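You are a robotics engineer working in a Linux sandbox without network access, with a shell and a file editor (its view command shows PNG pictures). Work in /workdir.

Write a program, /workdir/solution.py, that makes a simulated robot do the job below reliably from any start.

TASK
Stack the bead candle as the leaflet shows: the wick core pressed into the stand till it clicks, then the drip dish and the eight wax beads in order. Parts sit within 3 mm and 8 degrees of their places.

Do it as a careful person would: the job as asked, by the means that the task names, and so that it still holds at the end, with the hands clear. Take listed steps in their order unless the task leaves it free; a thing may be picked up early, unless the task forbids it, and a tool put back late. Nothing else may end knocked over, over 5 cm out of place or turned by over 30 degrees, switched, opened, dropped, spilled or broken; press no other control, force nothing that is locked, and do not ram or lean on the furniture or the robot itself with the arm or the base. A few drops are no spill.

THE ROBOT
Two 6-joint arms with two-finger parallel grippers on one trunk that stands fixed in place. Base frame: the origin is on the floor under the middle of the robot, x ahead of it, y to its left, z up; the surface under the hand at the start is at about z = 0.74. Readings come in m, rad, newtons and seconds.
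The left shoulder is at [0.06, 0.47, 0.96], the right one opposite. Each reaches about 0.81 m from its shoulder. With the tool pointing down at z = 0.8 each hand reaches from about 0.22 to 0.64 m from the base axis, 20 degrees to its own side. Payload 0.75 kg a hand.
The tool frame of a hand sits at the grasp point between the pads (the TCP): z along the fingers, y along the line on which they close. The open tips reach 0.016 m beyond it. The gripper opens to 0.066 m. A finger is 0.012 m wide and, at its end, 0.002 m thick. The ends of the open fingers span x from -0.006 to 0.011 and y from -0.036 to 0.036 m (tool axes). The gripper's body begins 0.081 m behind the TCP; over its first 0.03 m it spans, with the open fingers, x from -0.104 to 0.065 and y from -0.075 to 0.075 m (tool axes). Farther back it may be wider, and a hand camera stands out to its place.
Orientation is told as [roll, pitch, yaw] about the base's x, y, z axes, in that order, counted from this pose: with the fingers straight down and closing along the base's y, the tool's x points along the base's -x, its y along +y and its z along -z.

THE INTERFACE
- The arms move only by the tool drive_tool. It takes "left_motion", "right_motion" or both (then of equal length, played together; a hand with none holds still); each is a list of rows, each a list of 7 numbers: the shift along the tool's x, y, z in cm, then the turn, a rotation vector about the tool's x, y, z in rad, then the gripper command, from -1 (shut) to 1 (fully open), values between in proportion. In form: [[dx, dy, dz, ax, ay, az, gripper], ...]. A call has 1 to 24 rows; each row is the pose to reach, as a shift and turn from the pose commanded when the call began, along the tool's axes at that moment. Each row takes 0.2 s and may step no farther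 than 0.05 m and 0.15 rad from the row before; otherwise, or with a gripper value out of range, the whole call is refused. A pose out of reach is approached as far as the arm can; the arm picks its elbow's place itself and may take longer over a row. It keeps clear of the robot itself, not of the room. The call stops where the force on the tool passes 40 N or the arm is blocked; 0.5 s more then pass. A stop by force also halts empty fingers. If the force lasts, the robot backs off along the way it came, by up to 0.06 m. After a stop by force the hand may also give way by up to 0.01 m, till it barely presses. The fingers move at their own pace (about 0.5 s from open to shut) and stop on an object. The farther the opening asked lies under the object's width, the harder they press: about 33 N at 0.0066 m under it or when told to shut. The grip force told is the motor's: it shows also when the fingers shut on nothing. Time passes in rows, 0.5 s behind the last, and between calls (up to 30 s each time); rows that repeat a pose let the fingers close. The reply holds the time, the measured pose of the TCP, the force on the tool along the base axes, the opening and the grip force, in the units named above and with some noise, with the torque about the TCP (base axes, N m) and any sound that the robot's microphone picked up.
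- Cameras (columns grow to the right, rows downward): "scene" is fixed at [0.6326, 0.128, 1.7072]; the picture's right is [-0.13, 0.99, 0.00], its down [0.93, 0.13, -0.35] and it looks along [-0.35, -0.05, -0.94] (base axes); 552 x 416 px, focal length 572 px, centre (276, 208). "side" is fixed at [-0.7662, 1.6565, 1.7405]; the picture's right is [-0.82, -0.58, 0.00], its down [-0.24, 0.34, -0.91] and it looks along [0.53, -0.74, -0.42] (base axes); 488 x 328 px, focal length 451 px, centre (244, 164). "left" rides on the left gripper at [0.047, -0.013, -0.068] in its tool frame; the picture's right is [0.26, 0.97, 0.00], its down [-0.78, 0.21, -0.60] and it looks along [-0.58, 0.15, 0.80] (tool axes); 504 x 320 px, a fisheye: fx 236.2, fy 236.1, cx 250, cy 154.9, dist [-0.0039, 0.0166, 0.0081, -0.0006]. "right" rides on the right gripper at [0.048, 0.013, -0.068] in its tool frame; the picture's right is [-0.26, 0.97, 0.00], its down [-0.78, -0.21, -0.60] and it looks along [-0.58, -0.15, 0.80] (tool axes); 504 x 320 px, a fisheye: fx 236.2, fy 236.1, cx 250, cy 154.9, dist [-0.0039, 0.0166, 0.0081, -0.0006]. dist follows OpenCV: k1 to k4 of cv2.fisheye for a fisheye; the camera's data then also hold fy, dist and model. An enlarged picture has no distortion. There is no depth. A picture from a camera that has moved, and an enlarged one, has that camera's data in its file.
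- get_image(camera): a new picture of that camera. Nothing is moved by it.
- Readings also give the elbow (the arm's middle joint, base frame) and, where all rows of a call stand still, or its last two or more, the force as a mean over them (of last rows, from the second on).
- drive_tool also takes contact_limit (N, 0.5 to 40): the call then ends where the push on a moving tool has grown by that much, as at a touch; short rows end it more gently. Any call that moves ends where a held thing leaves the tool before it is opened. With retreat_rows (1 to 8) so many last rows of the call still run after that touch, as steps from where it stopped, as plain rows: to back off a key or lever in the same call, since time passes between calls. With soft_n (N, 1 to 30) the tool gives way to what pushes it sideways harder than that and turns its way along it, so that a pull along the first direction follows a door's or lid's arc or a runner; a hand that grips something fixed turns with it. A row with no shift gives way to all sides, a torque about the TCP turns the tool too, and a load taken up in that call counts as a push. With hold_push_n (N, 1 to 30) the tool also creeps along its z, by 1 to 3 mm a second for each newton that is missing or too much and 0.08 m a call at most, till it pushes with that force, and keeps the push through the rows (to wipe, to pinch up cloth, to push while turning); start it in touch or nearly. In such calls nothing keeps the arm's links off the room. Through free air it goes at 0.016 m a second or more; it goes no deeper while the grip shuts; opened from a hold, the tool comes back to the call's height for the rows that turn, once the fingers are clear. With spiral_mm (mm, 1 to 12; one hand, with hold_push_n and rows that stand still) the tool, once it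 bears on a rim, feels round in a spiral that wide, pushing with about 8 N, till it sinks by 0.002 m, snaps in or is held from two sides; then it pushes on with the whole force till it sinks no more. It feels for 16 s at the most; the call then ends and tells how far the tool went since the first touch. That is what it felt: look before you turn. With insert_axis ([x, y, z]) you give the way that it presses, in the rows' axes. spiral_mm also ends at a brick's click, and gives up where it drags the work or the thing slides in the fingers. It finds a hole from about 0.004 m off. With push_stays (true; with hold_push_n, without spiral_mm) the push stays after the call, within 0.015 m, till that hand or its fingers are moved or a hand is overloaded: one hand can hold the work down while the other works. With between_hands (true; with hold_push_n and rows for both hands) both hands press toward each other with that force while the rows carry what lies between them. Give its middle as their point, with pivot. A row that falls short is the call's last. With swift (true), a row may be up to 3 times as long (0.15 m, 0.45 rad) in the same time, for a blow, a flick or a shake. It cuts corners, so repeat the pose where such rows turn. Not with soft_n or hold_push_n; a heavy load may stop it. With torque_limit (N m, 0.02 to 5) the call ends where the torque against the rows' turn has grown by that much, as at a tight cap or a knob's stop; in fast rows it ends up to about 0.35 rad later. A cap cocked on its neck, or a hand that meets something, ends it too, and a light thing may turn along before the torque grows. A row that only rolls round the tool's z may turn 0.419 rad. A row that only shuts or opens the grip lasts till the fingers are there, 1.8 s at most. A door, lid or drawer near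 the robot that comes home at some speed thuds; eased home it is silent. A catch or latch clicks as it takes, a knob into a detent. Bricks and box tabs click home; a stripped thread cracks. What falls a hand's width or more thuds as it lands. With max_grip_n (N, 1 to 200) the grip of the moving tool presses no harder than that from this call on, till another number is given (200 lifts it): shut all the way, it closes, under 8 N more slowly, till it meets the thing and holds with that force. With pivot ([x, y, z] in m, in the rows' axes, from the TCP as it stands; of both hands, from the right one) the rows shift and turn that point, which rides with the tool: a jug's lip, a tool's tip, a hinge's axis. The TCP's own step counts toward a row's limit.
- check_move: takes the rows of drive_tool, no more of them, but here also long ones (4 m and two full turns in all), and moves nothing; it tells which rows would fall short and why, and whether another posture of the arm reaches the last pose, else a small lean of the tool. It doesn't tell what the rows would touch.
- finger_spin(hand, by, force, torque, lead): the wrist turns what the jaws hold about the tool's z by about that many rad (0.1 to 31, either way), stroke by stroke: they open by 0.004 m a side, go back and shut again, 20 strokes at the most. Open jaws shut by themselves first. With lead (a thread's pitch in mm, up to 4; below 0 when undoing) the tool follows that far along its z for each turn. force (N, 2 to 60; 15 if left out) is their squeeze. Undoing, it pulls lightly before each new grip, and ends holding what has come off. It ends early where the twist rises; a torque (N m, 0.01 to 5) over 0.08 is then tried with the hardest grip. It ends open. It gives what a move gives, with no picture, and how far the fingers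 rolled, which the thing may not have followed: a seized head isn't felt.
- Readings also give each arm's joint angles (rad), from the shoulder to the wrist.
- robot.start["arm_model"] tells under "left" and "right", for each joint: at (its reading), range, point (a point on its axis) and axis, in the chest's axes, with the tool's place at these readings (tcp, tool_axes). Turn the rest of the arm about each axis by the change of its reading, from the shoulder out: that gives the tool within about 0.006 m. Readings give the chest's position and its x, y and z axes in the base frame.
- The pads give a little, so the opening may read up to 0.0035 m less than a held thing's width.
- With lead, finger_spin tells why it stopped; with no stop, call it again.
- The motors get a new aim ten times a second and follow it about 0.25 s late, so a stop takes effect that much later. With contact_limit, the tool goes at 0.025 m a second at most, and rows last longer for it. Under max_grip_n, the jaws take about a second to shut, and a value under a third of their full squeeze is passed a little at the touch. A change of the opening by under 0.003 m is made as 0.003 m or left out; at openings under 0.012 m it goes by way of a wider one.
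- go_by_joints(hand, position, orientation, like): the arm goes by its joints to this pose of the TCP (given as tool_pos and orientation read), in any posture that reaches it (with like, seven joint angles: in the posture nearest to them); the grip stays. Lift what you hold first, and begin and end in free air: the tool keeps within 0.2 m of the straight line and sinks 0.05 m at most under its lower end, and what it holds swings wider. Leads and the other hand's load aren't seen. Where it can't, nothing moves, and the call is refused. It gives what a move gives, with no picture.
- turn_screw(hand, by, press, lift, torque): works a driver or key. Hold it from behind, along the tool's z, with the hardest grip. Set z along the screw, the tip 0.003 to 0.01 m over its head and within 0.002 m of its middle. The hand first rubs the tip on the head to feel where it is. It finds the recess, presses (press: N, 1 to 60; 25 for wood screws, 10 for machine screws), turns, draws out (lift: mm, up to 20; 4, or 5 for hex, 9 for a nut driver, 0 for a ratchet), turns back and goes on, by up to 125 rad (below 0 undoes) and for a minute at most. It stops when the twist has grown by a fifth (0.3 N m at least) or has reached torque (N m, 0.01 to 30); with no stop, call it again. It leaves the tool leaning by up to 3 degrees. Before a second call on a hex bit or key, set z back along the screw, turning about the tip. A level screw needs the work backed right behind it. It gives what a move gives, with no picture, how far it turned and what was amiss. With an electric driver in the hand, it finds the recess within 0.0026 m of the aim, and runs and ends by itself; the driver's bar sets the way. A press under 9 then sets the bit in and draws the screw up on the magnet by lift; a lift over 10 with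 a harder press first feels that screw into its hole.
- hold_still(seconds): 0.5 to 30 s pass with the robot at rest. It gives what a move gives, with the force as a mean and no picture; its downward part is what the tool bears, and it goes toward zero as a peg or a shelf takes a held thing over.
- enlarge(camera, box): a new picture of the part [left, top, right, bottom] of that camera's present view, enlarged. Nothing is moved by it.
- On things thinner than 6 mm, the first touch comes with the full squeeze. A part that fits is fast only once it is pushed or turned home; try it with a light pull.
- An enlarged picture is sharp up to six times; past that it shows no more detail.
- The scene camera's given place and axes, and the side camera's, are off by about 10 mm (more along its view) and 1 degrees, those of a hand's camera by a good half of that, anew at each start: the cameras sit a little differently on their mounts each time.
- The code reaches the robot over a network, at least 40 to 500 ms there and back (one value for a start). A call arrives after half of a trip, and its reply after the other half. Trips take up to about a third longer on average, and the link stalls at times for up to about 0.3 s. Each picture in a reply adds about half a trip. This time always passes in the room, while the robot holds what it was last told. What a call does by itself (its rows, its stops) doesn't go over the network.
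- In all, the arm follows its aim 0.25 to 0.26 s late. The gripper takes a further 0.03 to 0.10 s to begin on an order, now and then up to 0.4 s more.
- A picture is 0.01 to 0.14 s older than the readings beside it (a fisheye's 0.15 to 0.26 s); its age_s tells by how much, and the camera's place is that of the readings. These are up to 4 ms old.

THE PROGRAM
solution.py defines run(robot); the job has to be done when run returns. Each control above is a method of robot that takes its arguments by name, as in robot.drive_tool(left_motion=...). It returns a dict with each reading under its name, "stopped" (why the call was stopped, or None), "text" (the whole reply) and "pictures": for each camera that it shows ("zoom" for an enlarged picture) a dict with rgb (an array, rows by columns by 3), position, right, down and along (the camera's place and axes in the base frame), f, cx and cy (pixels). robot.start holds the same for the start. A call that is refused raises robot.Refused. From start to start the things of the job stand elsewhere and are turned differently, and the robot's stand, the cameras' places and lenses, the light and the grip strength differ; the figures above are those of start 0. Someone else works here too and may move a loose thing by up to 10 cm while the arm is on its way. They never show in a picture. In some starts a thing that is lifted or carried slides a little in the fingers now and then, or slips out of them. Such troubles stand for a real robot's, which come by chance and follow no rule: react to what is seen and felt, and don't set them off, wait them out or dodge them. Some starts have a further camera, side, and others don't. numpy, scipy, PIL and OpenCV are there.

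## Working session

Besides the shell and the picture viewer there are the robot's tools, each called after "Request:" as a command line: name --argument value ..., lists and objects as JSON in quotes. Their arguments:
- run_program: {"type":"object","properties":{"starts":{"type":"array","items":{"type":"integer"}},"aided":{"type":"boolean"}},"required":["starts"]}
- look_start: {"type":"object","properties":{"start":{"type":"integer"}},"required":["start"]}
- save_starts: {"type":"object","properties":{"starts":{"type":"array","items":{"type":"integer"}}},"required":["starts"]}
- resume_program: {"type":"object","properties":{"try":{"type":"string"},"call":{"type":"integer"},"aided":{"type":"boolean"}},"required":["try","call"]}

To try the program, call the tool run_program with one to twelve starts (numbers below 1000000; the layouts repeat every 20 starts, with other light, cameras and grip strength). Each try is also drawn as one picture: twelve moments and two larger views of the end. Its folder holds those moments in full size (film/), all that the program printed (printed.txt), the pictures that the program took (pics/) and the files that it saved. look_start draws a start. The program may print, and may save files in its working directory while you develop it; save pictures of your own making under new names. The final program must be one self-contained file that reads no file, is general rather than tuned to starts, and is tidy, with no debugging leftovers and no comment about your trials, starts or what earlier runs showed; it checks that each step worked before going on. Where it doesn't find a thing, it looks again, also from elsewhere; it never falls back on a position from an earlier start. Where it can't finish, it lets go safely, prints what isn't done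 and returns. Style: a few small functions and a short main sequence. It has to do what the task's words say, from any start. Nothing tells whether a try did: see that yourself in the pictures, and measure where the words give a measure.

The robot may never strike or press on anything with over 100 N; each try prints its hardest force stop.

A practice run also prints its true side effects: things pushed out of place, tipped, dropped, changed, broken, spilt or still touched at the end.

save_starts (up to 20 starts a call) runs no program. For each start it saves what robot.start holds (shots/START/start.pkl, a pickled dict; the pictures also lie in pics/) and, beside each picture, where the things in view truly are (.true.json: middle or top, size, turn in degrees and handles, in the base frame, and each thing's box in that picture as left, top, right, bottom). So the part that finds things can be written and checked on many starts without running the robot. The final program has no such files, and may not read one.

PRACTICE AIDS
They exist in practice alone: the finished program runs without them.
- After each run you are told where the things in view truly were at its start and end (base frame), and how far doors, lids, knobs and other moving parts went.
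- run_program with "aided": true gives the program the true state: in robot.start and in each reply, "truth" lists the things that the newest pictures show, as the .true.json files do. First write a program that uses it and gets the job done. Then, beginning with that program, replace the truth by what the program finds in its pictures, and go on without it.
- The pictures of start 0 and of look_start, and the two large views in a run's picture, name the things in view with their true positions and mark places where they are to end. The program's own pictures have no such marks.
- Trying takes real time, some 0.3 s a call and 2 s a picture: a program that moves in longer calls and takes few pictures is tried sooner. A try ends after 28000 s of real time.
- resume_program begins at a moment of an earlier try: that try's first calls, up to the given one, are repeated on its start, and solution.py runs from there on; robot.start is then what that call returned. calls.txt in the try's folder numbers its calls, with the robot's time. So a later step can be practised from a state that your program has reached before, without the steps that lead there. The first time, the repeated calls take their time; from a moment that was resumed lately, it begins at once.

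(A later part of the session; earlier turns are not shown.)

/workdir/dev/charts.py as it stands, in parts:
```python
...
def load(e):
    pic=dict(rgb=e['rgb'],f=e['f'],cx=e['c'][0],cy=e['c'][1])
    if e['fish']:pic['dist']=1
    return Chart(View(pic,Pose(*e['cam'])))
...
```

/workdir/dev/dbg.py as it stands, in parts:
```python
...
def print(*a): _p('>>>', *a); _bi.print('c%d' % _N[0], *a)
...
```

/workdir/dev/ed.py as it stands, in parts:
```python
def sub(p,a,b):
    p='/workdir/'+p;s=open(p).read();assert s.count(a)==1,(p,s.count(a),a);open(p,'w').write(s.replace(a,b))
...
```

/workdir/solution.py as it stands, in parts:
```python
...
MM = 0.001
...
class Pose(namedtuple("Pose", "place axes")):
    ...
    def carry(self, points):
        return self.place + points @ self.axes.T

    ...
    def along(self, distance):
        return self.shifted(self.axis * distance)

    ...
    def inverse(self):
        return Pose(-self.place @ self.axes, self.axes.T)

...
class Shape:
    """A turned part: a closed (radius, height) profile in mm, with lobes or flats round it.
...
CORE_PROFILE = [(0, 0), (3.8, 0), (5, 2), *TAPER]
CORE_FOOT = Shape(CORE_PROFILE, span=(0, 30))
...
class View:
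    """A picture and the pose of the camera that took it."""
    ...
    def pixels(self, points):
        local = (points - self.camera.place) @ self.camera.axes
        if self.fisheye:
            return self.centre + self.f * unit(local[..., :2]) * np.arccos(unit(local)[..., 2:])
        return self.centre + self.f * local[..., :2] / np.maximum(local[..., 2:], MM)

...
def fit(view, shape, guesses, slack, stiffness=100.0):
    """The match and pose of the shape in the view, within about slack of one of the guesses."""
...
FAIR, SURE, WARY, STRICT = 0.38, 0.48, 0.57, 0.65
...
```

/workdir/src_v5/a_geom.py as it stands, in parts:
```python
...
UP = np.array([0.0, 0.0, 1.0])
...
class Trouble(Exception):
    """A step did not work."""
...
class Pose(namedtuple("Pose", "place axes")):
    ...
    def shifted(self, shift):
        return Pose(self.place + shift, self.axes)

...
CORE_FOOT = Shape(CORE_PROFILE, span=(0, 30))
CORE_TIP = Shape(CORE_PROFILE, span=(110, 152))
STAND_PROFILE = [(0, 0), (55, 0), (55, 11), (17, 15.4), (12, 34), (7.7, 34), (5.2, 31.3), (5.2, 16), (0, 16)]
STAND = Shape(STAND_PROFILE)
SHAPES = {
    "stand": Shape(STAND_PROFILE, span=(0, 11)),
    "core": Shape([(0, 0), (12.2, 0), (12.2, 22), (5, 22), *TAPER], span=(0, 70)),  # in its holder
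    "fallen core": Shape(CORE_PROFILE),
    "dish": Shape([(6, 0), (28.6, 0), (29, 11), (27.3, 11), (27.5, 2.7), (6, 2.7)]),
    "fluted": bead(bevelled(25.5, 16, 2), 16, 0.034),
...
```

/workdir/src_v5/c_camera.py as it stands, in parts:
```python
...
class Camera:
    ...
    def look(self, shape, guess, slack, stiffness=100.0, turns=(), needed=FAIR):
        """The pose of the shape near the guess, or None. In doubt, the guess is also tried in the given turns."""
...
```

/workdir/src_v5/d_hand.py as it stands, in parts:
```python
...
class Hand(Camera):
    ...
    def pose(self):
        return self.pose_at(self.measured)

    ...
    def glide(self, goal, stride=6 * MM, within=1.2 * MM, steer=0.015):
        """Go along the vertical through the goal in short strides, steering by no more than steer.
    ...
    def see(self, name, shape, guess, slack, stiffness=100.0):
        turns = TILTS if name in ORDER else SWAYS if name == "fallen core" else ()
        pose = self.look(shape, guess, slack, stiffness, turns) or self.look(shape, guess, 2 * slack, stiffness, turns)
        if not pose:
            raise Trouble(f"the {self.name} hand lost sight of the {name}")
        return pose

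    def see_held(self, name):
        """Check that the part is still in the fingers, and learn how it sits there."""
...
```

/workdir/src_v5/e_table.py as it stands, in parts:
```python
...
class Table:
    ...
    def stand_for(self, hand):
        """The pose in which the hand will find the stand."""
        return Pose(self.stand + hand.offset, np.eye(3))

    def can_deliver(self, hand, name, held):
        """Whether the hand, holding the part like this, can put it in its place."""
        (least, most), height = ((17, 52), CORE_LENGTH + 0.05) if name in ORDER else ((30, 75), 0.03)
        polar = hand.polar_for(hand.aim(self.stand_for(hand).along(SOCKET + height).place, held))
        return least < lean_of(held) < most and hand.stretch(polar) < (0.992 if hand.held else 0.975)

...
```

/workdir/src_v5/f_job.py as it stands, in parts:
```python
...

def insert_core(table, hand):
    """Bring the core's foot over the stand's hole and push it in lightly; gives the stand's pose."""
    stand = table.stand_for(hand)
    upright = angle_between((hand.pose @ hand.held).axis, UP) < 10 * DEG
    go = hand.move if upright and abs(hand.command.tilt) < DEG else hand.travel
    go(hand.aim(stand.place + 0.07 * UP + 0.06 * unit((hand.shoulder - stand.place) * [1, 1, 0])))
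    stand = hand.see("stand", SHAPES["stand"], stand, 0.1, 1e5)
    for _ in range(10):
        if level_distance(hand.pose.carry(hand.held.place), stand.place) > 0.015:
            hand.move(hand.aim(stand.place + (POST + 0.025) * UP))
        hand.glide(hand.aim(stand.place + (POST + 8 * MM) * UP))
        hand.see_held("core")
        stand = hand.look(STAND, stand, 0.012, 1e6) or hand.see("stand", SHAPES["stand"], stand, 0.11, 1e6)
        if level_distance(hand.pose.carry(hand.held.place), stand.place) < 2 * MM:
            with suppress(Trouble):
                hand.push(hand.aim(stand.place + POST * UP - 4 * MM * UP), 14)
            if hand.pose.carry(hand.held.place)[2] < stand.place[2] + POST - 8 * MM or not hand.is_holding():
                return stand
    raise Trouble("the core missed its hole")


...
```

View /tmp/tr.png

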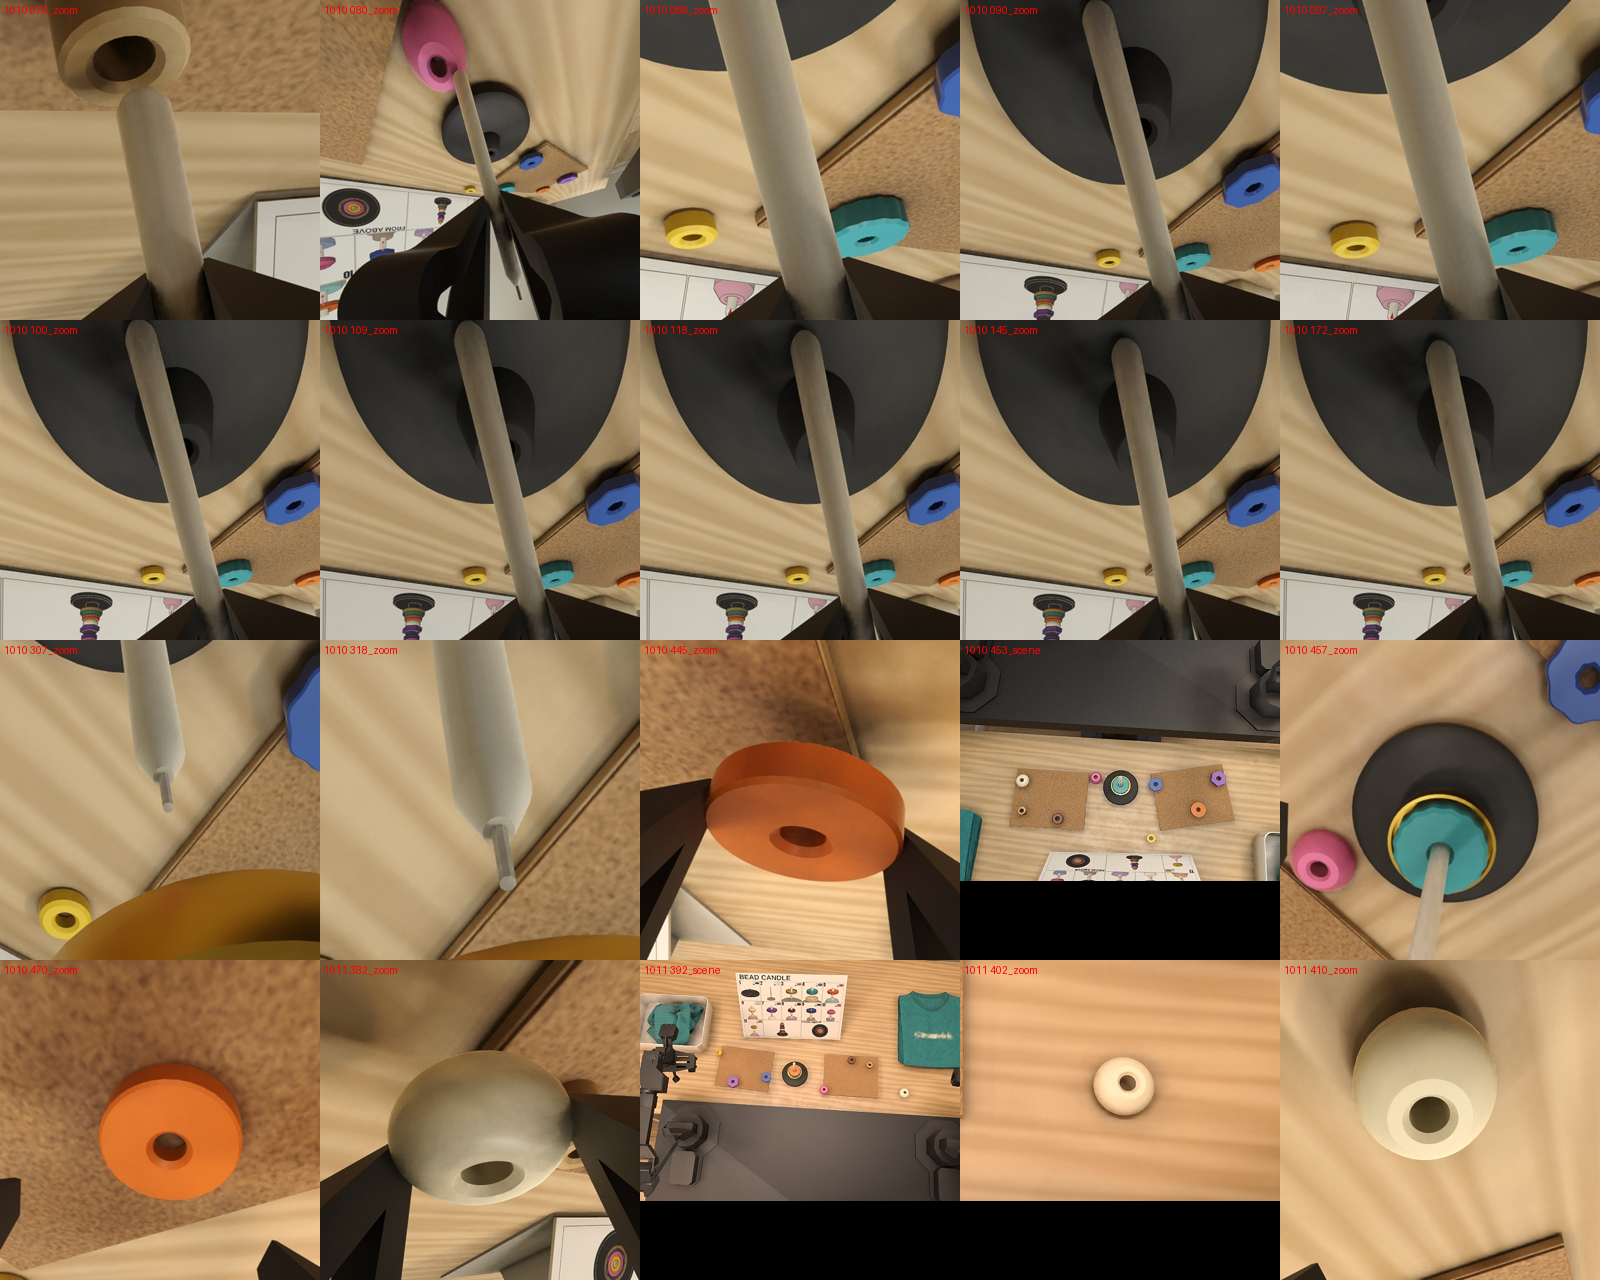

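```bash
cd /workdir && cat build.sh; ls src dev; wc -l src/*; cat src/*debug* 2>/dev/null | head -120; for f in dev/*core*; do echo "## $f"; cat $f; done | head -120
```

```text
cd /workdir; if [ "$1" = final ]; then cat src/*.py > solution.py; else cat src/*.py $@ dev/dbg.py > solution.py; fi; python3 -m py_compile solution.py && wc solution.py
dev:
an0.py
base0.py
cal.py
calf.py
calf2.py
charts.py
dbg.py
drop.py
e1.py
e2.py
e3.py
e4.py
e5.py
ed.py
insp.py
lib.py
press.sh
probe.py
see.py
shapes.py
spin.py
src_old
stats.py
t1.py
t10.py
t11.py
t12.py
t13.py
t14.py
t15.py
t16.py
t2.py
t3.py
t4.py
t5.py
t6.py
t7.py
t8.py
t9.py
vis.py

src:
a_geom.py
b_fit.py
c_camera.py
d_hand.py
e_table.py
f_job.py
  192 src/a_geom.py
  100 src/b_fit.py
  168 src/c_camera.py
  287 src/d_hand.py
  153 src/e_table.py
  215 src/f_job.py
 1115 total
## dev/*core*cat: 'dev/*core*': No such file or directory
```

```bash
cd /workdir && cat dev/dbg.py; echo ------; cat dev/drop.py; echo -----; cat dev/ed.py; cat runs/028_start1010/pics/088_zoom.json
```

```text
# ---- development logging
import pickle as _pk, time as _tm, traceback as _tb, builtins as _bi
np.set_printoptions(precision=1, suppress=True, linewidth=200)
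_LOG = []; _T = {}; _N = [0]; _CH = []; _OUT = open('trace.txt', 'w'); _t0 = _tm.time()
def _p(*a): _bi.print(*a, file=_OUT); _OUT.flush()
def print(*a): _p('>>>', *a); _bi.print('c%d' % _N[0], *a)
_fit = fit
def _name(shape):
    for k, v in list(SHAPES.items()) + list(globals().items()):
        if v is shape: return k
    return type(shape).__name__
def fit(view, shape, guesses, slack, stiffness=100.0):
    m, p = _fit(view, shape, guesses, slack, stiffness)
    c = shape.middle; n = _name(shape); t = _T.get('core' if 'core' in n.lower() else n)
    _p('  #%d c%d fit %s %.2f at' % (len(_LOG), _N[0], n, m), p.place * 1000, 'd', (p.carry(c) - guesses[0].carry(c)) * 1000, 'ax', p.axis[:2] / DEG,
       *(('| err', (p.along(shape.height / 2).place - t['centre']) * 1000, 'tilt', t['tilt']) if t else ()))
    _LOG.append(dict(name=n, jpg=cv2.imencode('.jpg', view.rgb, [1, 95])[1], f=view.f, c=view.centre + .5, cam=tuple(view.camera), guesses=[tuple(g) for g in guesses],
                     slack=slack, stiff=stiffness, m=m, pose=tuple(p), px=np.float32(view.outline(shape, p)[1]), truth=dict(_T), call=_N[0]))
    return m, p
_ci = Chart.__init__
def _chart(s, view, *a):
    _ci(s, view, *a); _CH.append(dict(rgb=view.rgb, f=view.f, c=view.centre + .5, cam=tuple(view.camera), fish=view.fisheye, truth=dict(_T), call=_N[0]))
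Chart.__init__ = _chart
_CUR = ['core']
def _rel():
    if 'stand' in _T and _CUR[0] in _T:
        s = np.array(_T['stand']['centre']); t = _T[_CUR[0]]
        return 'true stand %s/%d %s rel %s/%d' % (s[:2] * 1000, _T['stand']['tilt'], _CUR[0], (t['centre'] - s * [1, 1, 0]) * 1000, t['tilt'])
_send = Hand.send
def _sendlog(s, command, *a, **k):
    old = s.command; _send(s, command, *a, **k)
    if command is old and not k: return
    d = np.subtract(s.measured, s.command)
    _p('     c%d %s' % (_N[0], s.name[0]), s.pose.place * 1000, 'lag', d[:4] * [s.command[1], 1, 1, .216] * 1000, 'att', np.array(s.command[3:]) / DEG, 'q', s.reading('joint angles')[4:] / DEG,
       'F', s.reading('contact_force'), 'w %.1f' % (s.reading('gripper_width') * 1000), _rel() if s.held else '')
Hand.send = _sendlog
_gl = Hand.glide
def _glide(s, goal, *a, **k):
    r = _gl(s, goal, *a, **k); _p('   glide', r, 'off', (s.pose.place - goal.place) * 1000); return r
Hand.glide = _glide
_sh = Hand.see_held
def _see_held(s, *a, **k):
    _sh(s, *a, **k); t = s.held.inverse(); h = unit(t.axis * [1, 1, 0])
    _p('   held: tips ahead %.1f up %.1f lean %.1f side %.1f' % (t.place @ h * 1000, t.place[2] * 1000, np.arctan2(-s.held.axis[0], -s.held.axis[2]) / DEG, s.held.axis[1] / DEG))
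Hand.see_held = _see_held
def _wrap(owner, n, show=False):
    f = getattr(owner, n) if owner else globals()[n]
    def g(*a, **k):
        w = [x for x in a if isinstance(x, str)]
        if n in ('stack', 'seat_core'): _CUR[0] = w[0]
        if n == 'best_grasp' and len(a) > 4: return f(*a, **k)
        _p('== %s' % n, *w, *[x.name for x in a if isinstance(x, Hand)], 'c%d t%.0f' % (_N[0], _tm.time() - _t0))
        r = f(*a, **k)
        if show: _p('   ->', r if not isinstance(r, np.ndarray) else r * 1000)
        if n == 'calibrate': _p('   errors', a[0].errors / DEG, 'offset', a[0].offset * 1000)
        return r
    setattr(owner, n, g) if owner else globals().__setitem__(n, g)
for _n in ('stack', 'seat_core', 'pick', 'thread', 'set_down', 'take', 'let_go', 'insert_core', 'press_core'):
    if _n in globals(): _wrap(None, _n)
_wrap(Table, 'best_grasp', True); _wrap(Table, 'resting_pose'); _wrap(Hand, 'push'); _wrap(Hand, 'calibrate'); _wrap(None, 'inspect', True); _wrap(Hand, 'overlook'); _wrap(Table, 'survey')
class _Spy:
    def __init__(s, r): s._r = r; s.start = r.start; s.Refused = r.Refused; s._see(r.start)
    def _see(s, r):
        for t in r.get('truth', []):
            k = t['name'].split()[0]; _T[{'iron': 'stand', 'drip': 'dish', 'wick': 'core', 'core': 'board'}.get(k, k)] = t
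    def __getattr__(s, n):
        def call(**kw):
            _N[0] += 1
            hooked = '_hook' in globals() and _hook(n, kw)
            r = getattr(s._r, n)(**kw); s._see(r)
            ex = [l for l in r['text'].split('\n') if not l.startswith(('left_', 'right_', 'chest', 'clock', 'stops so far', 'head pan')) and 'joints allow' not in l]
            if ex and n not in ('enlarge', 'get_image'): _p('   !c%d' % _N[0], n, ex)
            if hooked:
                k, g = hooked
                s._r.drive_tool(**{k: [[0] * 6 + [min(1, g + .7)]] * 4}); r = s._r.drive_tool(**{k: [[0] * 6 + [g]] * 3}); _N[0] += 2
                r = dict(r, stopped='test drop')
            return r
        return call
_run = run
def run(robot):
    try: _run(_Spy(robot))
    except RuntimeError as e: print(e)
    except Exception: print(_tb.format_exc()[-700:])
    print('end, %.0f s' % (_tm.time() - _t0))
    _pk.dump(_LOG, open('log.pkl', 'wb')); _pk.dump(_CH, open('charts.pkl', 'wb')); _OUT.close()
------


import inspect as _in, random as _rd, os as _os
_rd.seed(_os.urandom(8))
_DROP = {n: 1 for n in ['core'] + ORDER}
_HOLE = [_rd.random() < .5]
def _hook(n, kw):
    key = 'left_motion' if 'left_motion' in kw else 'right_motion'; rows = kw.get(key)
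    fs = [f.function for f in _in.stack(0)]
    if n == 'drive_tool' and _HOLE[0] and 'push' in fs and _T['core']['centre'][2] < .846:
        _HOLE[0] = False; Hand._abort = True
        return key, rows[-1][6]
    if n == 'drive_tool' and _DROP.get(_CUR[0]) and len(rows) > 3 and ('thread' in fs or 'insert_core' in fs) and not {'glide', 'let_go', 'push'} & set(fs):
        if 'rise' in fs and _rd.random() < .5: return
        _DROP[_CUR[0]] -= 1
        del rows[_rd.randrange(1, len(rows) + 1):]
        return key, rows[-1][6]
_pc = press_core
def press_core(hand, stand):
    if getattr(Hand, '_abort', 0):
        Hand._abort = False; raise Trouble('test: core left in the hole')
    return _pc(hand, stand)
-----
def sub(p,a,b):
    p='/workdir/'+p;s=open(p).read();assert s.count(a)==1,(p,s.count(a),a);open(p,'w').write(s.replace(a,b))
def block(p,a,b,new):
    p='/workdir/'+p;s=open(p).read();i=s.index(a);j=s.index(b,i+1) if b else len(s);open(p,'w').write(s[:i]+new+s[j:])
{"position": [0.2912, -0.0314, 0.8643], "right": [-0.8324, 0.5474, 0.0874], "down": [0.1462, 0.0649, 0.9871], "along": [0.5346, 0.8344, -0.134], "f": 782.1, "cx": 249.7, "cy": 563.4, "age_s": 0.176}
```

```bash
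cd /workdir && cat > dev/t17.py <<'E'
import sys,glob,pickle,json,os
sys.path.insert(0,'/workdir')
from solution import *
SH=Shape(CORE_PROFILE, span=(3, 15))
res=[]
for f in sorted(glob.glob('runs/02*/log.pkl')):
    try: L=pickle.load(open(f,'rb'))
    except Exception as e: continue
    for i,e in enumerate(L):
        if e['name']=='CORE_FOOT' and e['m']>FAIR:
            v=View(dict(rgb=cv2.imdecode(e['jpg'],1),f=e['f'],cx=e['c'][0],cy=e['c'][1]),Pose(*e['cam']))
            p=Pose(*e['pose'])
            a=fit(v,SH,[p.along(-0.014)],MM,1e5)[0]; b=fit(v,SH,[p],MM,1e5)[0]
            res.append((a,b,f[5:20],i))
res.sort()
print(len(res)); print('beyond',[(round(r[0],2),)+r[2:] for r in res[-10:]]); print('on',np.round(sorted(r[1] for r in res)[:15],2), np.median([r[1] for r in res]))
E
python3 dev/t17.py
```

```text
51
beyond [(np.float64(0.25), '025_start191/lo', 18), (np.float64(0.26), '025_start191/lo', 26), (np.float64(0.26), '025_start191/lo', 14), (np.float64(0.27), '026_start111/lo', 14), (np.float64(0.27), '026_start111/lo', 27), (np.float64(0.27), '025_start192/lo', 111), (np.float64(0.3), '026_start192/lo', 14), (np.float64(0.3), '025_start160/lo', 17), (np.float64(0.3), '025_start104/lo', 18), (np.float64(0.32), '025_start163/lo', 18)]
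on [0.44 0.45 0.45 0.49 0.5  0.51 0.52 0.53 0.53 0.54 0.55 0.55 0.55 0.55
 0.55] 0.5810835915452591
```

```bash
cd /workdir && cat > dev/t18.py <<'E'
import sys,glob,pickle,json,os
sys.path.insert(0,'/workdir')
from solution import *
from PIL import Image
SH=Shape(CORE_PROFILE, span=(3, 15))
L=pickle.load(open('runs/026_start130/log.pkl','rb'))
e=[e for e in L if e['name']=='CORE_FOOT'][0]
g=Pose(*e['cam']).inverse()@Pose(*e['pose'])
def V(n):
    d=json.load(open(f'runs/028_start1010/pics/{n}_zoom.json')); d['rgb']=np.array(Image.open(f'runs/028_start1010/pics/{n}_zoom.png').convert('RGB'))
    return View(d,Pose(np.zeros(3),np.eye(3)))
m,p=fit(V('076'),CORE_FOOT,[g],0.02,1e3); print(m,p.place,p.axis)
p0=p
for n in '088 097 107 116 125'.split():
    m,p=fit(V(n),CORE_FOOT,[p0],0.01,1e5); print(n,round(m,2),np.round(p0.inverse().carry(p.place)*1000,1), round(fit(V(n),SH,[p.along(-0.014)],MM,1e5)[0],2))
for n in '090 100 118 172'.split():
    v=V(n); q=p0; print(n)
    q=fit(v,CORE_FOOT,[q],0.01,1e5)[1]
    for i in range(10):
        m,r=fit(v,SH,[q.along(-0.014)],MM,1e5); print('   ',round(m,2),np.round(p0.inverse().carry(r.place)*1000,1))
        if m<FAIR: break
        q=r
    m,r=fit(v,CORE_FOOT,[q],0.01,1e5); print('  foot',round(m,2),np.round(p0.inverse().carry(r.place)*1000,1), v.pixels(r.place))
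E
python3 dev/t18.py
```

```text
0.599035483953541 [-0.00283596 -0.04731878  0.09212395] [ 0.1841212   0.97008002 -0.15825341]
088 0.46 [-11.5  -1.1  -2.7] 0.74
097 0.43 [-12.2  -1.   -2.3] 0.75
107 0.43 [-11.8  -0.1   0.7] 0.76
116 0.46 [-10.4   1.2   3.2] 0.78
125 0.47 [-9.2  0.8  5.8] 0.65
090
    0.74 [-19.3  -0.9 -18.3]
    0.74 [-23.2  -1.3 -33.6]
    0.7 [-26.3  -1.7 -47. ]
    0.4 [-26.7  -2.2 -59.8]
    0.0 [-26.8  -2.8 -73.8]
  foot 0.75 [-25.7  -2.  -49.7] [216.29420043  27.18948156]
100
    0.72 [-19.6  -1.  -15.9]
    0.72 [-24.   -1.4 -31.3]
    0.7 [-27.5  -1.8 -45.2]
    0.42 [-28.4  -2.4 -58.6]
    0.0 [-28.5  -3.  -72.6]
  foot 0.74 [-27.1  -2.1 -49.1] [220.82272313  26.80441308]
118
    0.53 [-14.4   1.7  -7.8]
    0.73 [-18.8   2.4 -22.4]
    0.75 [-22.8   3.  -37.7]
    0.66 [-25.    3.4 -52.3]
    0.0 [-29.8   4.8 -64.9]
  foot 0.77 [-23.8   3.2 -48.4] [259.4737671   42.93571179]
172
    0.75 [-16.1   1.2 -11.9]
    0.73 [-19.2   1.4 -25.9]
    0.75 [-22.5   1.7 -39.9]
    0.54 [-23.7   1.7 -53.3]
    0.2 [-20.9   0.8 -65.9]
  foot 0.76 [-22.5   1.6 -46.5] [251.38618169  57.20300444]
```

```bash
cd /workdir && python3 - <<'E'
import sys; sys.path.insert(0,'dev')
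from ed import *
sub('src/a_geom.py','CORE_TIP = Shape(','CORE_SHAFT = Shape(CORE_PROFILE, span=(3, 15))\nCORE_TIP = Shape(')
sub('src/f_job.py','def insert_core(table, hand):','''def find_foot(table, hand):
    """See how the held core sits. While its shaft goes on past the supposed foot, it has slid: lift it by as much."""
    for _ in range(12):
        hand.see_held("core")
        lower = hand.look(CORE_SHAFT, (hand.pose @ hand.held).along(-0.014), MM, 1e5)
        if not lower:
            return
        hand.held = hand.pose.inverse() @ lower
        hand.glide(hand.pose.shifted(0.014 * UP), stride=0.012, within=0.01, steer=5 * MM)
        if not table.can_deliver(hand, "core", hand.held):
            break
    raise Trouble("the core has slid too far in the fingers")


def insert_core(table, hand):''')
sub('src/f_job.py','''    stand = table.stand_for(hand)
    upright =''','''    stand = table.stand_for(hand)
    find_foot(table, hand)
    upright =''')
sub('src/f_job.py','''    stand = hand.see("stand", SHAPES["stand"], stand, 0.1, 1e5)
''','''    find_foot(table, hand)
    stand = hand.see("stand", SHAPES["stand"], stand, 0.1, 1e5)
''')
sub('src/f_job.py','''        hand.see_held("core")
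        stand = hand.look(STAND''','''        find_foot(table, hand)
        stand = hand.look(STAND''')
E
cat > dev/slide.py <<'E'


import random as _rd, os as _os
_rd.seed(_os.urandom(8))
_S = [_rd.uniform(.025, .06)]; _K = [_rd.randrange(3)]; _ON = [False]
_ih = in_hand
def in_hand(name, lean):
    p = _ih(name, lean)
    return p.along(-_S[0]) if name == 'core' and _ON[0] else p
_pick = pick
def pick(table, *names):
    _ON[0] = _K[0] >= 0
    try: return _pick(table, *names)
    finally: _ON[0] = False
_ff = find_foot
def find_foot(table, hand):
    if _K[0] == 0:
        true = hand.held; hand.held = hand.held.along(_S[0]); _K[0] -= 1
        _ff(table, hand); print('test slide %.0f, left' % (_S[0] * 1000), true.inverse().carry(hand.held.place) * 1000)
    else:
        _K[0] -= 1; _ff(table, hand)
def stack(table, name): raise RuntimeError('core done')
E
sh build.sh dev/slide.py
```

```text
 1241  7478 60988 solution.py
```

Request:
run_program --starts '[200,203,205,210,213,217]' --aided true

```text
start 200: the program ran to its end; ended at 169 s after 152 calls; force stops 0; side effects: none; picture: runs/029_start200/film.png
truly, at the start (base frame, m): iron candle stand middle [0.401, 0.089, 0.757], turned -95.0 degrees; drip dish middle [0.356, -0.075, 0.754], turned 70.0 degrees; fluted wax bead middle [0.411, 0.268, 0.757], turned -165.0 degrees; flat wax bead middle [0.393, 0.428, 0.754], turned -132.0 degrees; round wax bead middle [0.366, -0.228, 0.76], turned -77.0 degrees; six-sided wax bead middle [0.299, 0.415, 0.756], turned 7.0 degrees; drum wax bead middle [0.441, -0.133, 0.756], turned 143.0 degrees; flower wax bead middle [0.312, 0.228, 0.754], turned -28.0 degrees; cone wax bead middle [0.46, -0.013, 0.756], turned 10.0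 degrees; small wax bead middle [0.34, 0.317, 0.755], turned 44.0 degrees; wick core middle [0.454, -0.209, 0.825], turned 89.0 degrees; core board middle [0.411, -0.132, 0.755], turned -91.0 degrees; bead board middle [0.379, 0.333, 0.744], turned -85.0 degrees; bead candle leaflet middle [0.646, 0.089, 0.873], turned -87.0 degrees
truly, at the end (base frame, m): iron candle stand middle [0.401, 0.089, 0.757], turned -95.0 degrees; drip dish middle [0.356, -0.076, 0.754], turned 69.0 degrees; fluted wax bead middle [0.411, 0.268, 0.757], turned -165.0 degrees; flat wax bead middle [0.393, 0.428, 0.754], turned -132.0 degrees; round wax bead middle [0.364, -0.229, 0.76], turned -77.0 degrees; six-sided wax bead middle [0.299, 0.415, 0.756], turned 7.0 degrees; drum wax bead middle [0.44, -0.134, 0.756], turned 143.0 degrees; flower wax bead middle [0.312, 0.228, 0.754], turned -28.0 degrees; cone wax bead middle [0.46, -0.013, 0.756], turned 11.0 degrees; small wax bead middle [0.34, 0.317, 0.755], turned 44.0 degrees; wick core middle [0.401, 0.089, 0.832], turned 109.0 degrees; bead board middle [0.379, 0.333, 0.744], turned -85.0 degrees; teal t-shirt middle [0.573, 0.634, 0.79], its own corners (two of the hem, then the upper outer ends) [[0.673, 0.591, 0.746], [0.64, 0.609, 0.745], [0.67, 0.674, 0.775], [0.67, 0.659, 0.748]], the middle of its top edge [0.515, 0.656, 0.822], 12% lying open
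c97 test slide 34, left [ 3.4  1.8 -4.5]
c152 core done
c152 end, 123 s

start 203: the program ran to its end; ended at 434 s after 300 calls; force stops 3, the hardest at 40 N; side effects: none; picture: runs/029_start203/film.png
truly, at the start (base frame, m): iron candle stand middle [0.488, 0.084, 0.757], turned -165.0 degrees; drip dish middle [0.372, -0.122, 0.754], turned 72.0 degrees; fluted wax bead middle [0.49, 0.229, 0.757], turned 90.0 degrees; flat wax bead middle [0.511, 0.343, 0.754], turned 176.0 degrees; round wax bead middle [0.367, -0.248, 0.755], turned -77.0 degrees; six-sided wax bead middle [0.361, 0.411, 0.756], turned -90.0 degrees; drum wax bead middle [0.349, -0.01, 0.756], turned -9.0 degrees; flower wax bead middle [0.372, 0.275, 0.754], turned 112.0 degrees; cone wax bead middle [0.456, -0.093, 0.758], turned -94.0 degrees; small wax bead middle [0.373, 0.204, 0.755], turned -25.0 degrees; wick core middle [0.466, -0.198, 0.825], turned 88.0 degrees; core board middle [0.423, -0.122, 0.755], turned -92.0 degrees; bead board middle [0.445, 0.305, 0.744], turned -90.0 degrees; bead candle leaflet middle [0.688, 0.084, 0.873], turned -91.0 degrees
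truly, at the end (base frame, m): iron candle stand middle [0.476, -0.061, 0.757], turned 172.0 degrees; drip dish middle [0.345, -0.193, 0.754], turned 51.0 degrees; fluted wax bead middle [0.49, 0.229, 0.757], turned 90.0 degrees; flat wax bead middle [0.511, 0.343, 0.754], turned 176.0 degrees; round wax bead middle [0.301, -0.32, 0.753], turned -45.0 degrees; six-sided wax bead middle [0.361, 0.411, 0.756], turned -90.0 degrees; drum wax bead middle [0.36, -0.082, 0.756], turned -30.0 degrees; flower wax bead middle [0.372, 0.275, 0.754], turned 112.0 degrees; cone wax bead middle [0.432, -0.197, 0.758], turned -114.0 degrees; small wax bead middle [0.373, 0.204, 0.755], turned -25.0 degrees; wick core middle [0.476, -0.061, 0.832], turned 81.0 degrees; bead board middle [0.445, 0.305, 0.744], turned -90.0 degrees; core board middle [0.391, -0.213, 0.755], turned -111.0 degrees
c111 test slide 39, left [ 1.4  1.  -0.4]
c274 Trouble: stopped in row 4 (right hand): the arm was blocked; the commanded pose is now the measured one
c300 core done
c300 end, 338 s

start 205: the program ran to its end; ended at 171 s after 141 calls; force stops 0; side effects: none; picture: runs/029_start205/film.png
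truly, at the start (base frame, m): iron candle stand middle [0.416, 0.174, 0.757], turned -149.0 degrees; drip dish middle [0.357, -0.009, 0.754], turned -44.0 degrees; fluted wax bead middle [0.45, 0.319, 0.757], turned 85.0 degrees; flat wax bead middle [0.417, 0.522, 0.752], turned 34.0 degrees; round wax bead middle [0.32, -0.189, 0.751], turned 172.0 degrees; six-sided wax bead middle [0.335, 0.526, 0.754], turned -68.0 degrees; drum wax bead middle [0.443, -0.04, 0.756], turned 90.0 degrees; flower wax bead middle [0.34, 0.394, 0.754], turned -154.0 degrees; cone wax bead middle [0.437, 0.053, 0.758], turned -97.0 degrees; small wax bead middle [0.453, 0.372, 0.755], turned 177.0 degrees; wick core middle [0.44, -0.11, 0.825], turned 90.0 degrees; core board middle [0.395, -0.035, 0.755], turned -90.0 degrees; bead board middle [0.412, 0.399, 0.744], turned -95.0 degrees; bead candle leaflet middle [0.642, 0.144, 0.873], turned -94.0 degrees
truly, at the end (base frame, m): iron candle stand middle [0.416, 0.174, 0.757], turned -149.0 degrees; drip dish middle [0.357, -0.009, 0.754], turned -44.0 degrees; fluted wax bead middle [0.45, 0.319, 0.757], turned 85.0 degrees; flat wax bead middle [0.417, 0.522, 0.752], turned 34.0 degrees; round wax bead middle [0.32, -0.189, 0.751], turned 172.0 degrees; six-sided wax bead middle [0.335, 0.526, 0.754], turned -68.0 degrees; drum wax bead middle [0.443, -0.04, 0.756], turned 90.0 degrees; flower wax bead middle [0.34, 0.394, 0.754], turned -154.0 degrees; cone wax bead middle [0.437, 0.053, 0.758], turned -97.0 degrees; small wax bead middle [0.453, 0.372, 0.755], turned 177.0 degrees; wick core middle [0.416, 0.174, 0.832], turned 104.0 degrees; bead board middle [0.412, 0.399, 0.744], turned -95.0 degrees
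c89 test slide 27, left [ 2.9  2.5 -3.7]
c141 core done
c141 end, 122 s

start 210: the program ran to its end; ended at 262 s after 191 calls; force stops 0; side effects: none; picture: runs/029_start210/film.png
truly, at the start (base frame, m): iron candle stand middle [0.346, 0.033, 0.757], turned -87.0 degrees; drip dish middle [0.355, -0.14, 0.754], turned 90.0 degrees; fluted wax bead middle [0.43, 0.208, 0.757], turned 13.0 degrees; flat wax bead middle [0.378, 0.372, 0.754], turned 26.0 degrees; round wax bead middle [0.347, -0.274, 0.76], turned 69.0 degrees; six-sided wax bead middle [0.299, 0.335, 0.756], turned 81.0 degrees; drum wax bead middle [0.456, -0.151, 0.756], turned 63.0 degrees; flower wax bead middle [0.33, 0.141, 0.754], turned -6.0 degrees; cone wax bead middle [0.332, -0.06, 0.755], turned -3.0 degrees; small wax bead middle [0.494, 0.135, 0.746], turned 5.0 degrees; wick core middle [0.44, -0.26, 0.825], turned 90.0 degrees; core board middle [0.395, -0.185, 0.755], turned -90.0 degrees; bead board middle [0.359, 0.255, 0.744], turned -78.0 degrees; bead candle leaflet middle [0.639, 0.051, 0.873], turned -87.0 degrees
truly, at the end (base frame, m): iron candle stand middle [0.346, 0.033, 0.757], turned -87.0 degrees; drip dish middle [0.355, -0.14, 0.754], turned 90.0 degrees; fluted wax bead middle [0.43, 0.208, 0.757], turned 13.0 degrees; flat wax bead middle [0.378, 0.372, 0.754], turned 26.0 degrees; round wax bead middle [0.347, -0.274, 0.76], turned 69.0 degrees; six-sided wax bead middle [0.299, 0.335, 0.756], turned 81.0 degrees; drum wax bead middle [0.456, -0.151, 0.756], turned 63.0 degrees; flower wax bead middle [0.33, 0.141, 0.754], turned -6.0 degrees; cone wax bead middle [0.298, -0.05, 0.749], turned 40.0 degrees; small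 wax bead middle [0.494, 0.135, 0.746], turned 5.0 degrees; wick core middle [0.346, 0.033, 0.832], turned 135.0 degrees; bead board middle [0.359, 0.255, 0.744], turned -78.0 degrees; teal t-shirt middle [0.573, 0.584, 0.79], its own corners (two of the hem, then the upper outer ends) [[0.673, 0.541, 0.746], [0.64, 0.559, 0.745], [0.67, 0.624, 0.775], [0.67, 0.609, 0.748]], the middle of its top edge [0.515, 0.606, 0.822], 12% lying open; core board middle [0.395, -0.185, 0.755], turned -90.0 degrees; washing basket middle [0.57, 0.59, 0.782], turned -90.0 degrees
c86 Trouble: the right hand lost sight of the core
c191 core done
c191 end, 198 s

start 213: the program ran to its end; ended at 171 s after 150 calls; force stops 0; side effects: none; picture: runs/029_start213/film.png
truly, at the start (base frame, m): iron candle stand middle [0.464, 0.066, 0.757], turned 84.0 degrees; drip dish middle [0.399, -0.148, 0.754], turned -145.0 degrees; fluted wax bead middle [0.481, 0.182, 0.755], turned 161.0 degrees; flat wax bead middle [0.511, 0.398, 0.754], turned 2.0 degrees; round wax bead middle [0.339, -0.279, 0.751], turned -70.0 degrees; six-sided wax bead middle [0.392, 0.33, 0.756], turned 100.0 degrees; drum wax bead middle [0.507, -0.095, 0.756], turned -35.0 degrees; flower wax bead middle [0.368, 0.247, 0.754], turned -73.0 degrees; cone wax bead middle [0.352, -0.017, 0.755], turned -18.0 degrees; small wax bead middle [0.412, 0.414, 0.755], turned 97.0 degrees; wick core middle [0.49, -0.21, 0.825], turned 90.0 degrees; bead board middle [0.445, 0.305, 0.744], turned -90.0 degrees; core board middle [0.445, -0.135, 0.755], turned -90.0 degrees; bead candle leaflet middle [0.688, 0.107, 0.873], turned -80.0 degrees
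truly, at the end (base frame, m): iron candle stand middle [0.464, 0.066, 0.757], turned 84.0 degrees; drip dish middle [0.398, -0.148, 0.754], turned -145.0 degrees; fluted wax bead middle [0.481, 0.182, 0.755], turned 161.0 degrees; flat wax bead middle [0.511, 0.398, 0.754], turned 2.0 degrees; round wax bead middle [0.339, -0.279, 0.751], turned -70.0 degrees; six-sided wax bead middle [0.392, 0.33, 0.756], turned 100.0 degrees; drum wax bead middle [0.507, -0.095, 0.756], turned -35.0 degrees; flower wax bead middle [0.368, 0.247, 0.754], turned -73.0 degrees; cone wax bead middle [0.351, -0.017, 0.755], turned -19.0 degrees; small wax bead middle [0.412, 0.414, 0.755], turned 97.0 degrees; wick core middle [0.464, 0.066, 0.832], turned 111.0 degrees; bead board middle [0.445, 0.305, 0.744], turned -90.0 degrees
c96 test slide 32, left [ 3.2  1.6 -3.6]
c150 core done
c150 end, 119 s

start 217: the program ran to its end; ended at 190 s after 156 calls; force stops 0; side effects: none; picture: runs/029_start217/film.png
truly, at the start (base frame, m): iron candle stand middle [0.422, 0.115, 0.757], turned 98.0 degrees; drip dish middle [0.307, -0.1, 0.754], turned 8.0 degrees; fluted wax bead middle [0.441, 0.241, 0.754], turned -172.0 degrees; flat wax bead middle [0.323, 0.254, 0.754], turned -112.0 degrees; round wax bead middle [0.38, -0.116, 0.76], turned -180.0 degrees; six-sided wax bead middle [0.294, 0.423, 0.755], turned -164.0 degrees; drum wax bead middle [0.44, -0.097, 0.756], turned 85.0 degrees; flower wax bead middle [0.368, 0.471, 0.754], turned 105.0 degrees; cone wax bead middle [0.446, -0.02, 0.758], turned 85.0 degrees; small wax bead middle [0.443, 0.406, 0.755], turned -38.0 degrees; wick core middle [0.431, -0.167, 0.825], turned 85.0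 degrees; core board middle [0.392, -0.088, 0.755], turned -95.0 degrees; bead candle leaflet middle [0.617, 0.157, 0.873], turned -86.0 degrees; bead board middle [0.391, 0.363, 0.744], turned -86.0 degrees
truly, at the end (base frame, m): iron candle stand middle [0.422, 0.115, 0.757], turned 98.0 degrees; drip dish middle [0.306, -0.1, 0.754], turned 7.0 degrees; fluted wax bead middle [0.441, 0.241, 0.754], turned -172.0 degrees; flat wax bead middle [0.323, 0.254, 0.754], turned -112.0 degrees; round wax bead middle [0.379, -0.117, 0.76], turned 180.0 degrees; six-sided wax bead middle [0.294, 0.423, 0.755], turned -164.0 degrees; drum wax bead middle [0.439, -0.098, 0.756], turned 85.0 degrees; flower wax bead middle [0.368, 0.471, 0.754], turned 105.0 degrees; cone wax bead middle [0.446, -0.022, 0.758], turned 85.0 degrees; small wax bead middle [0.443, 0.406, 0.755], turned -38.0 degrees; wick core middle [0.422, 0.115, 0.832], turned 101.0 degrees; bead board middle [0.391, 0.363, 0.744], turned -86.0 degrees; teal t-shirt middle [0.573, 0.684, 0.79], its own corners (two of the hem, then the upper outer ends) [[0.673, 0.641, 0.746], [0.64, 0.659, 0.745], [0.67, 0.724, 0.775], [0.67, 0.709, 0.748]], the middle of its top edge [0.515, 0.706, 0.822], 12% lying open
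c99 test slide 31, left [ 3.6  2.1 -4.7]
c156 core done
c156 end, 133 s
```

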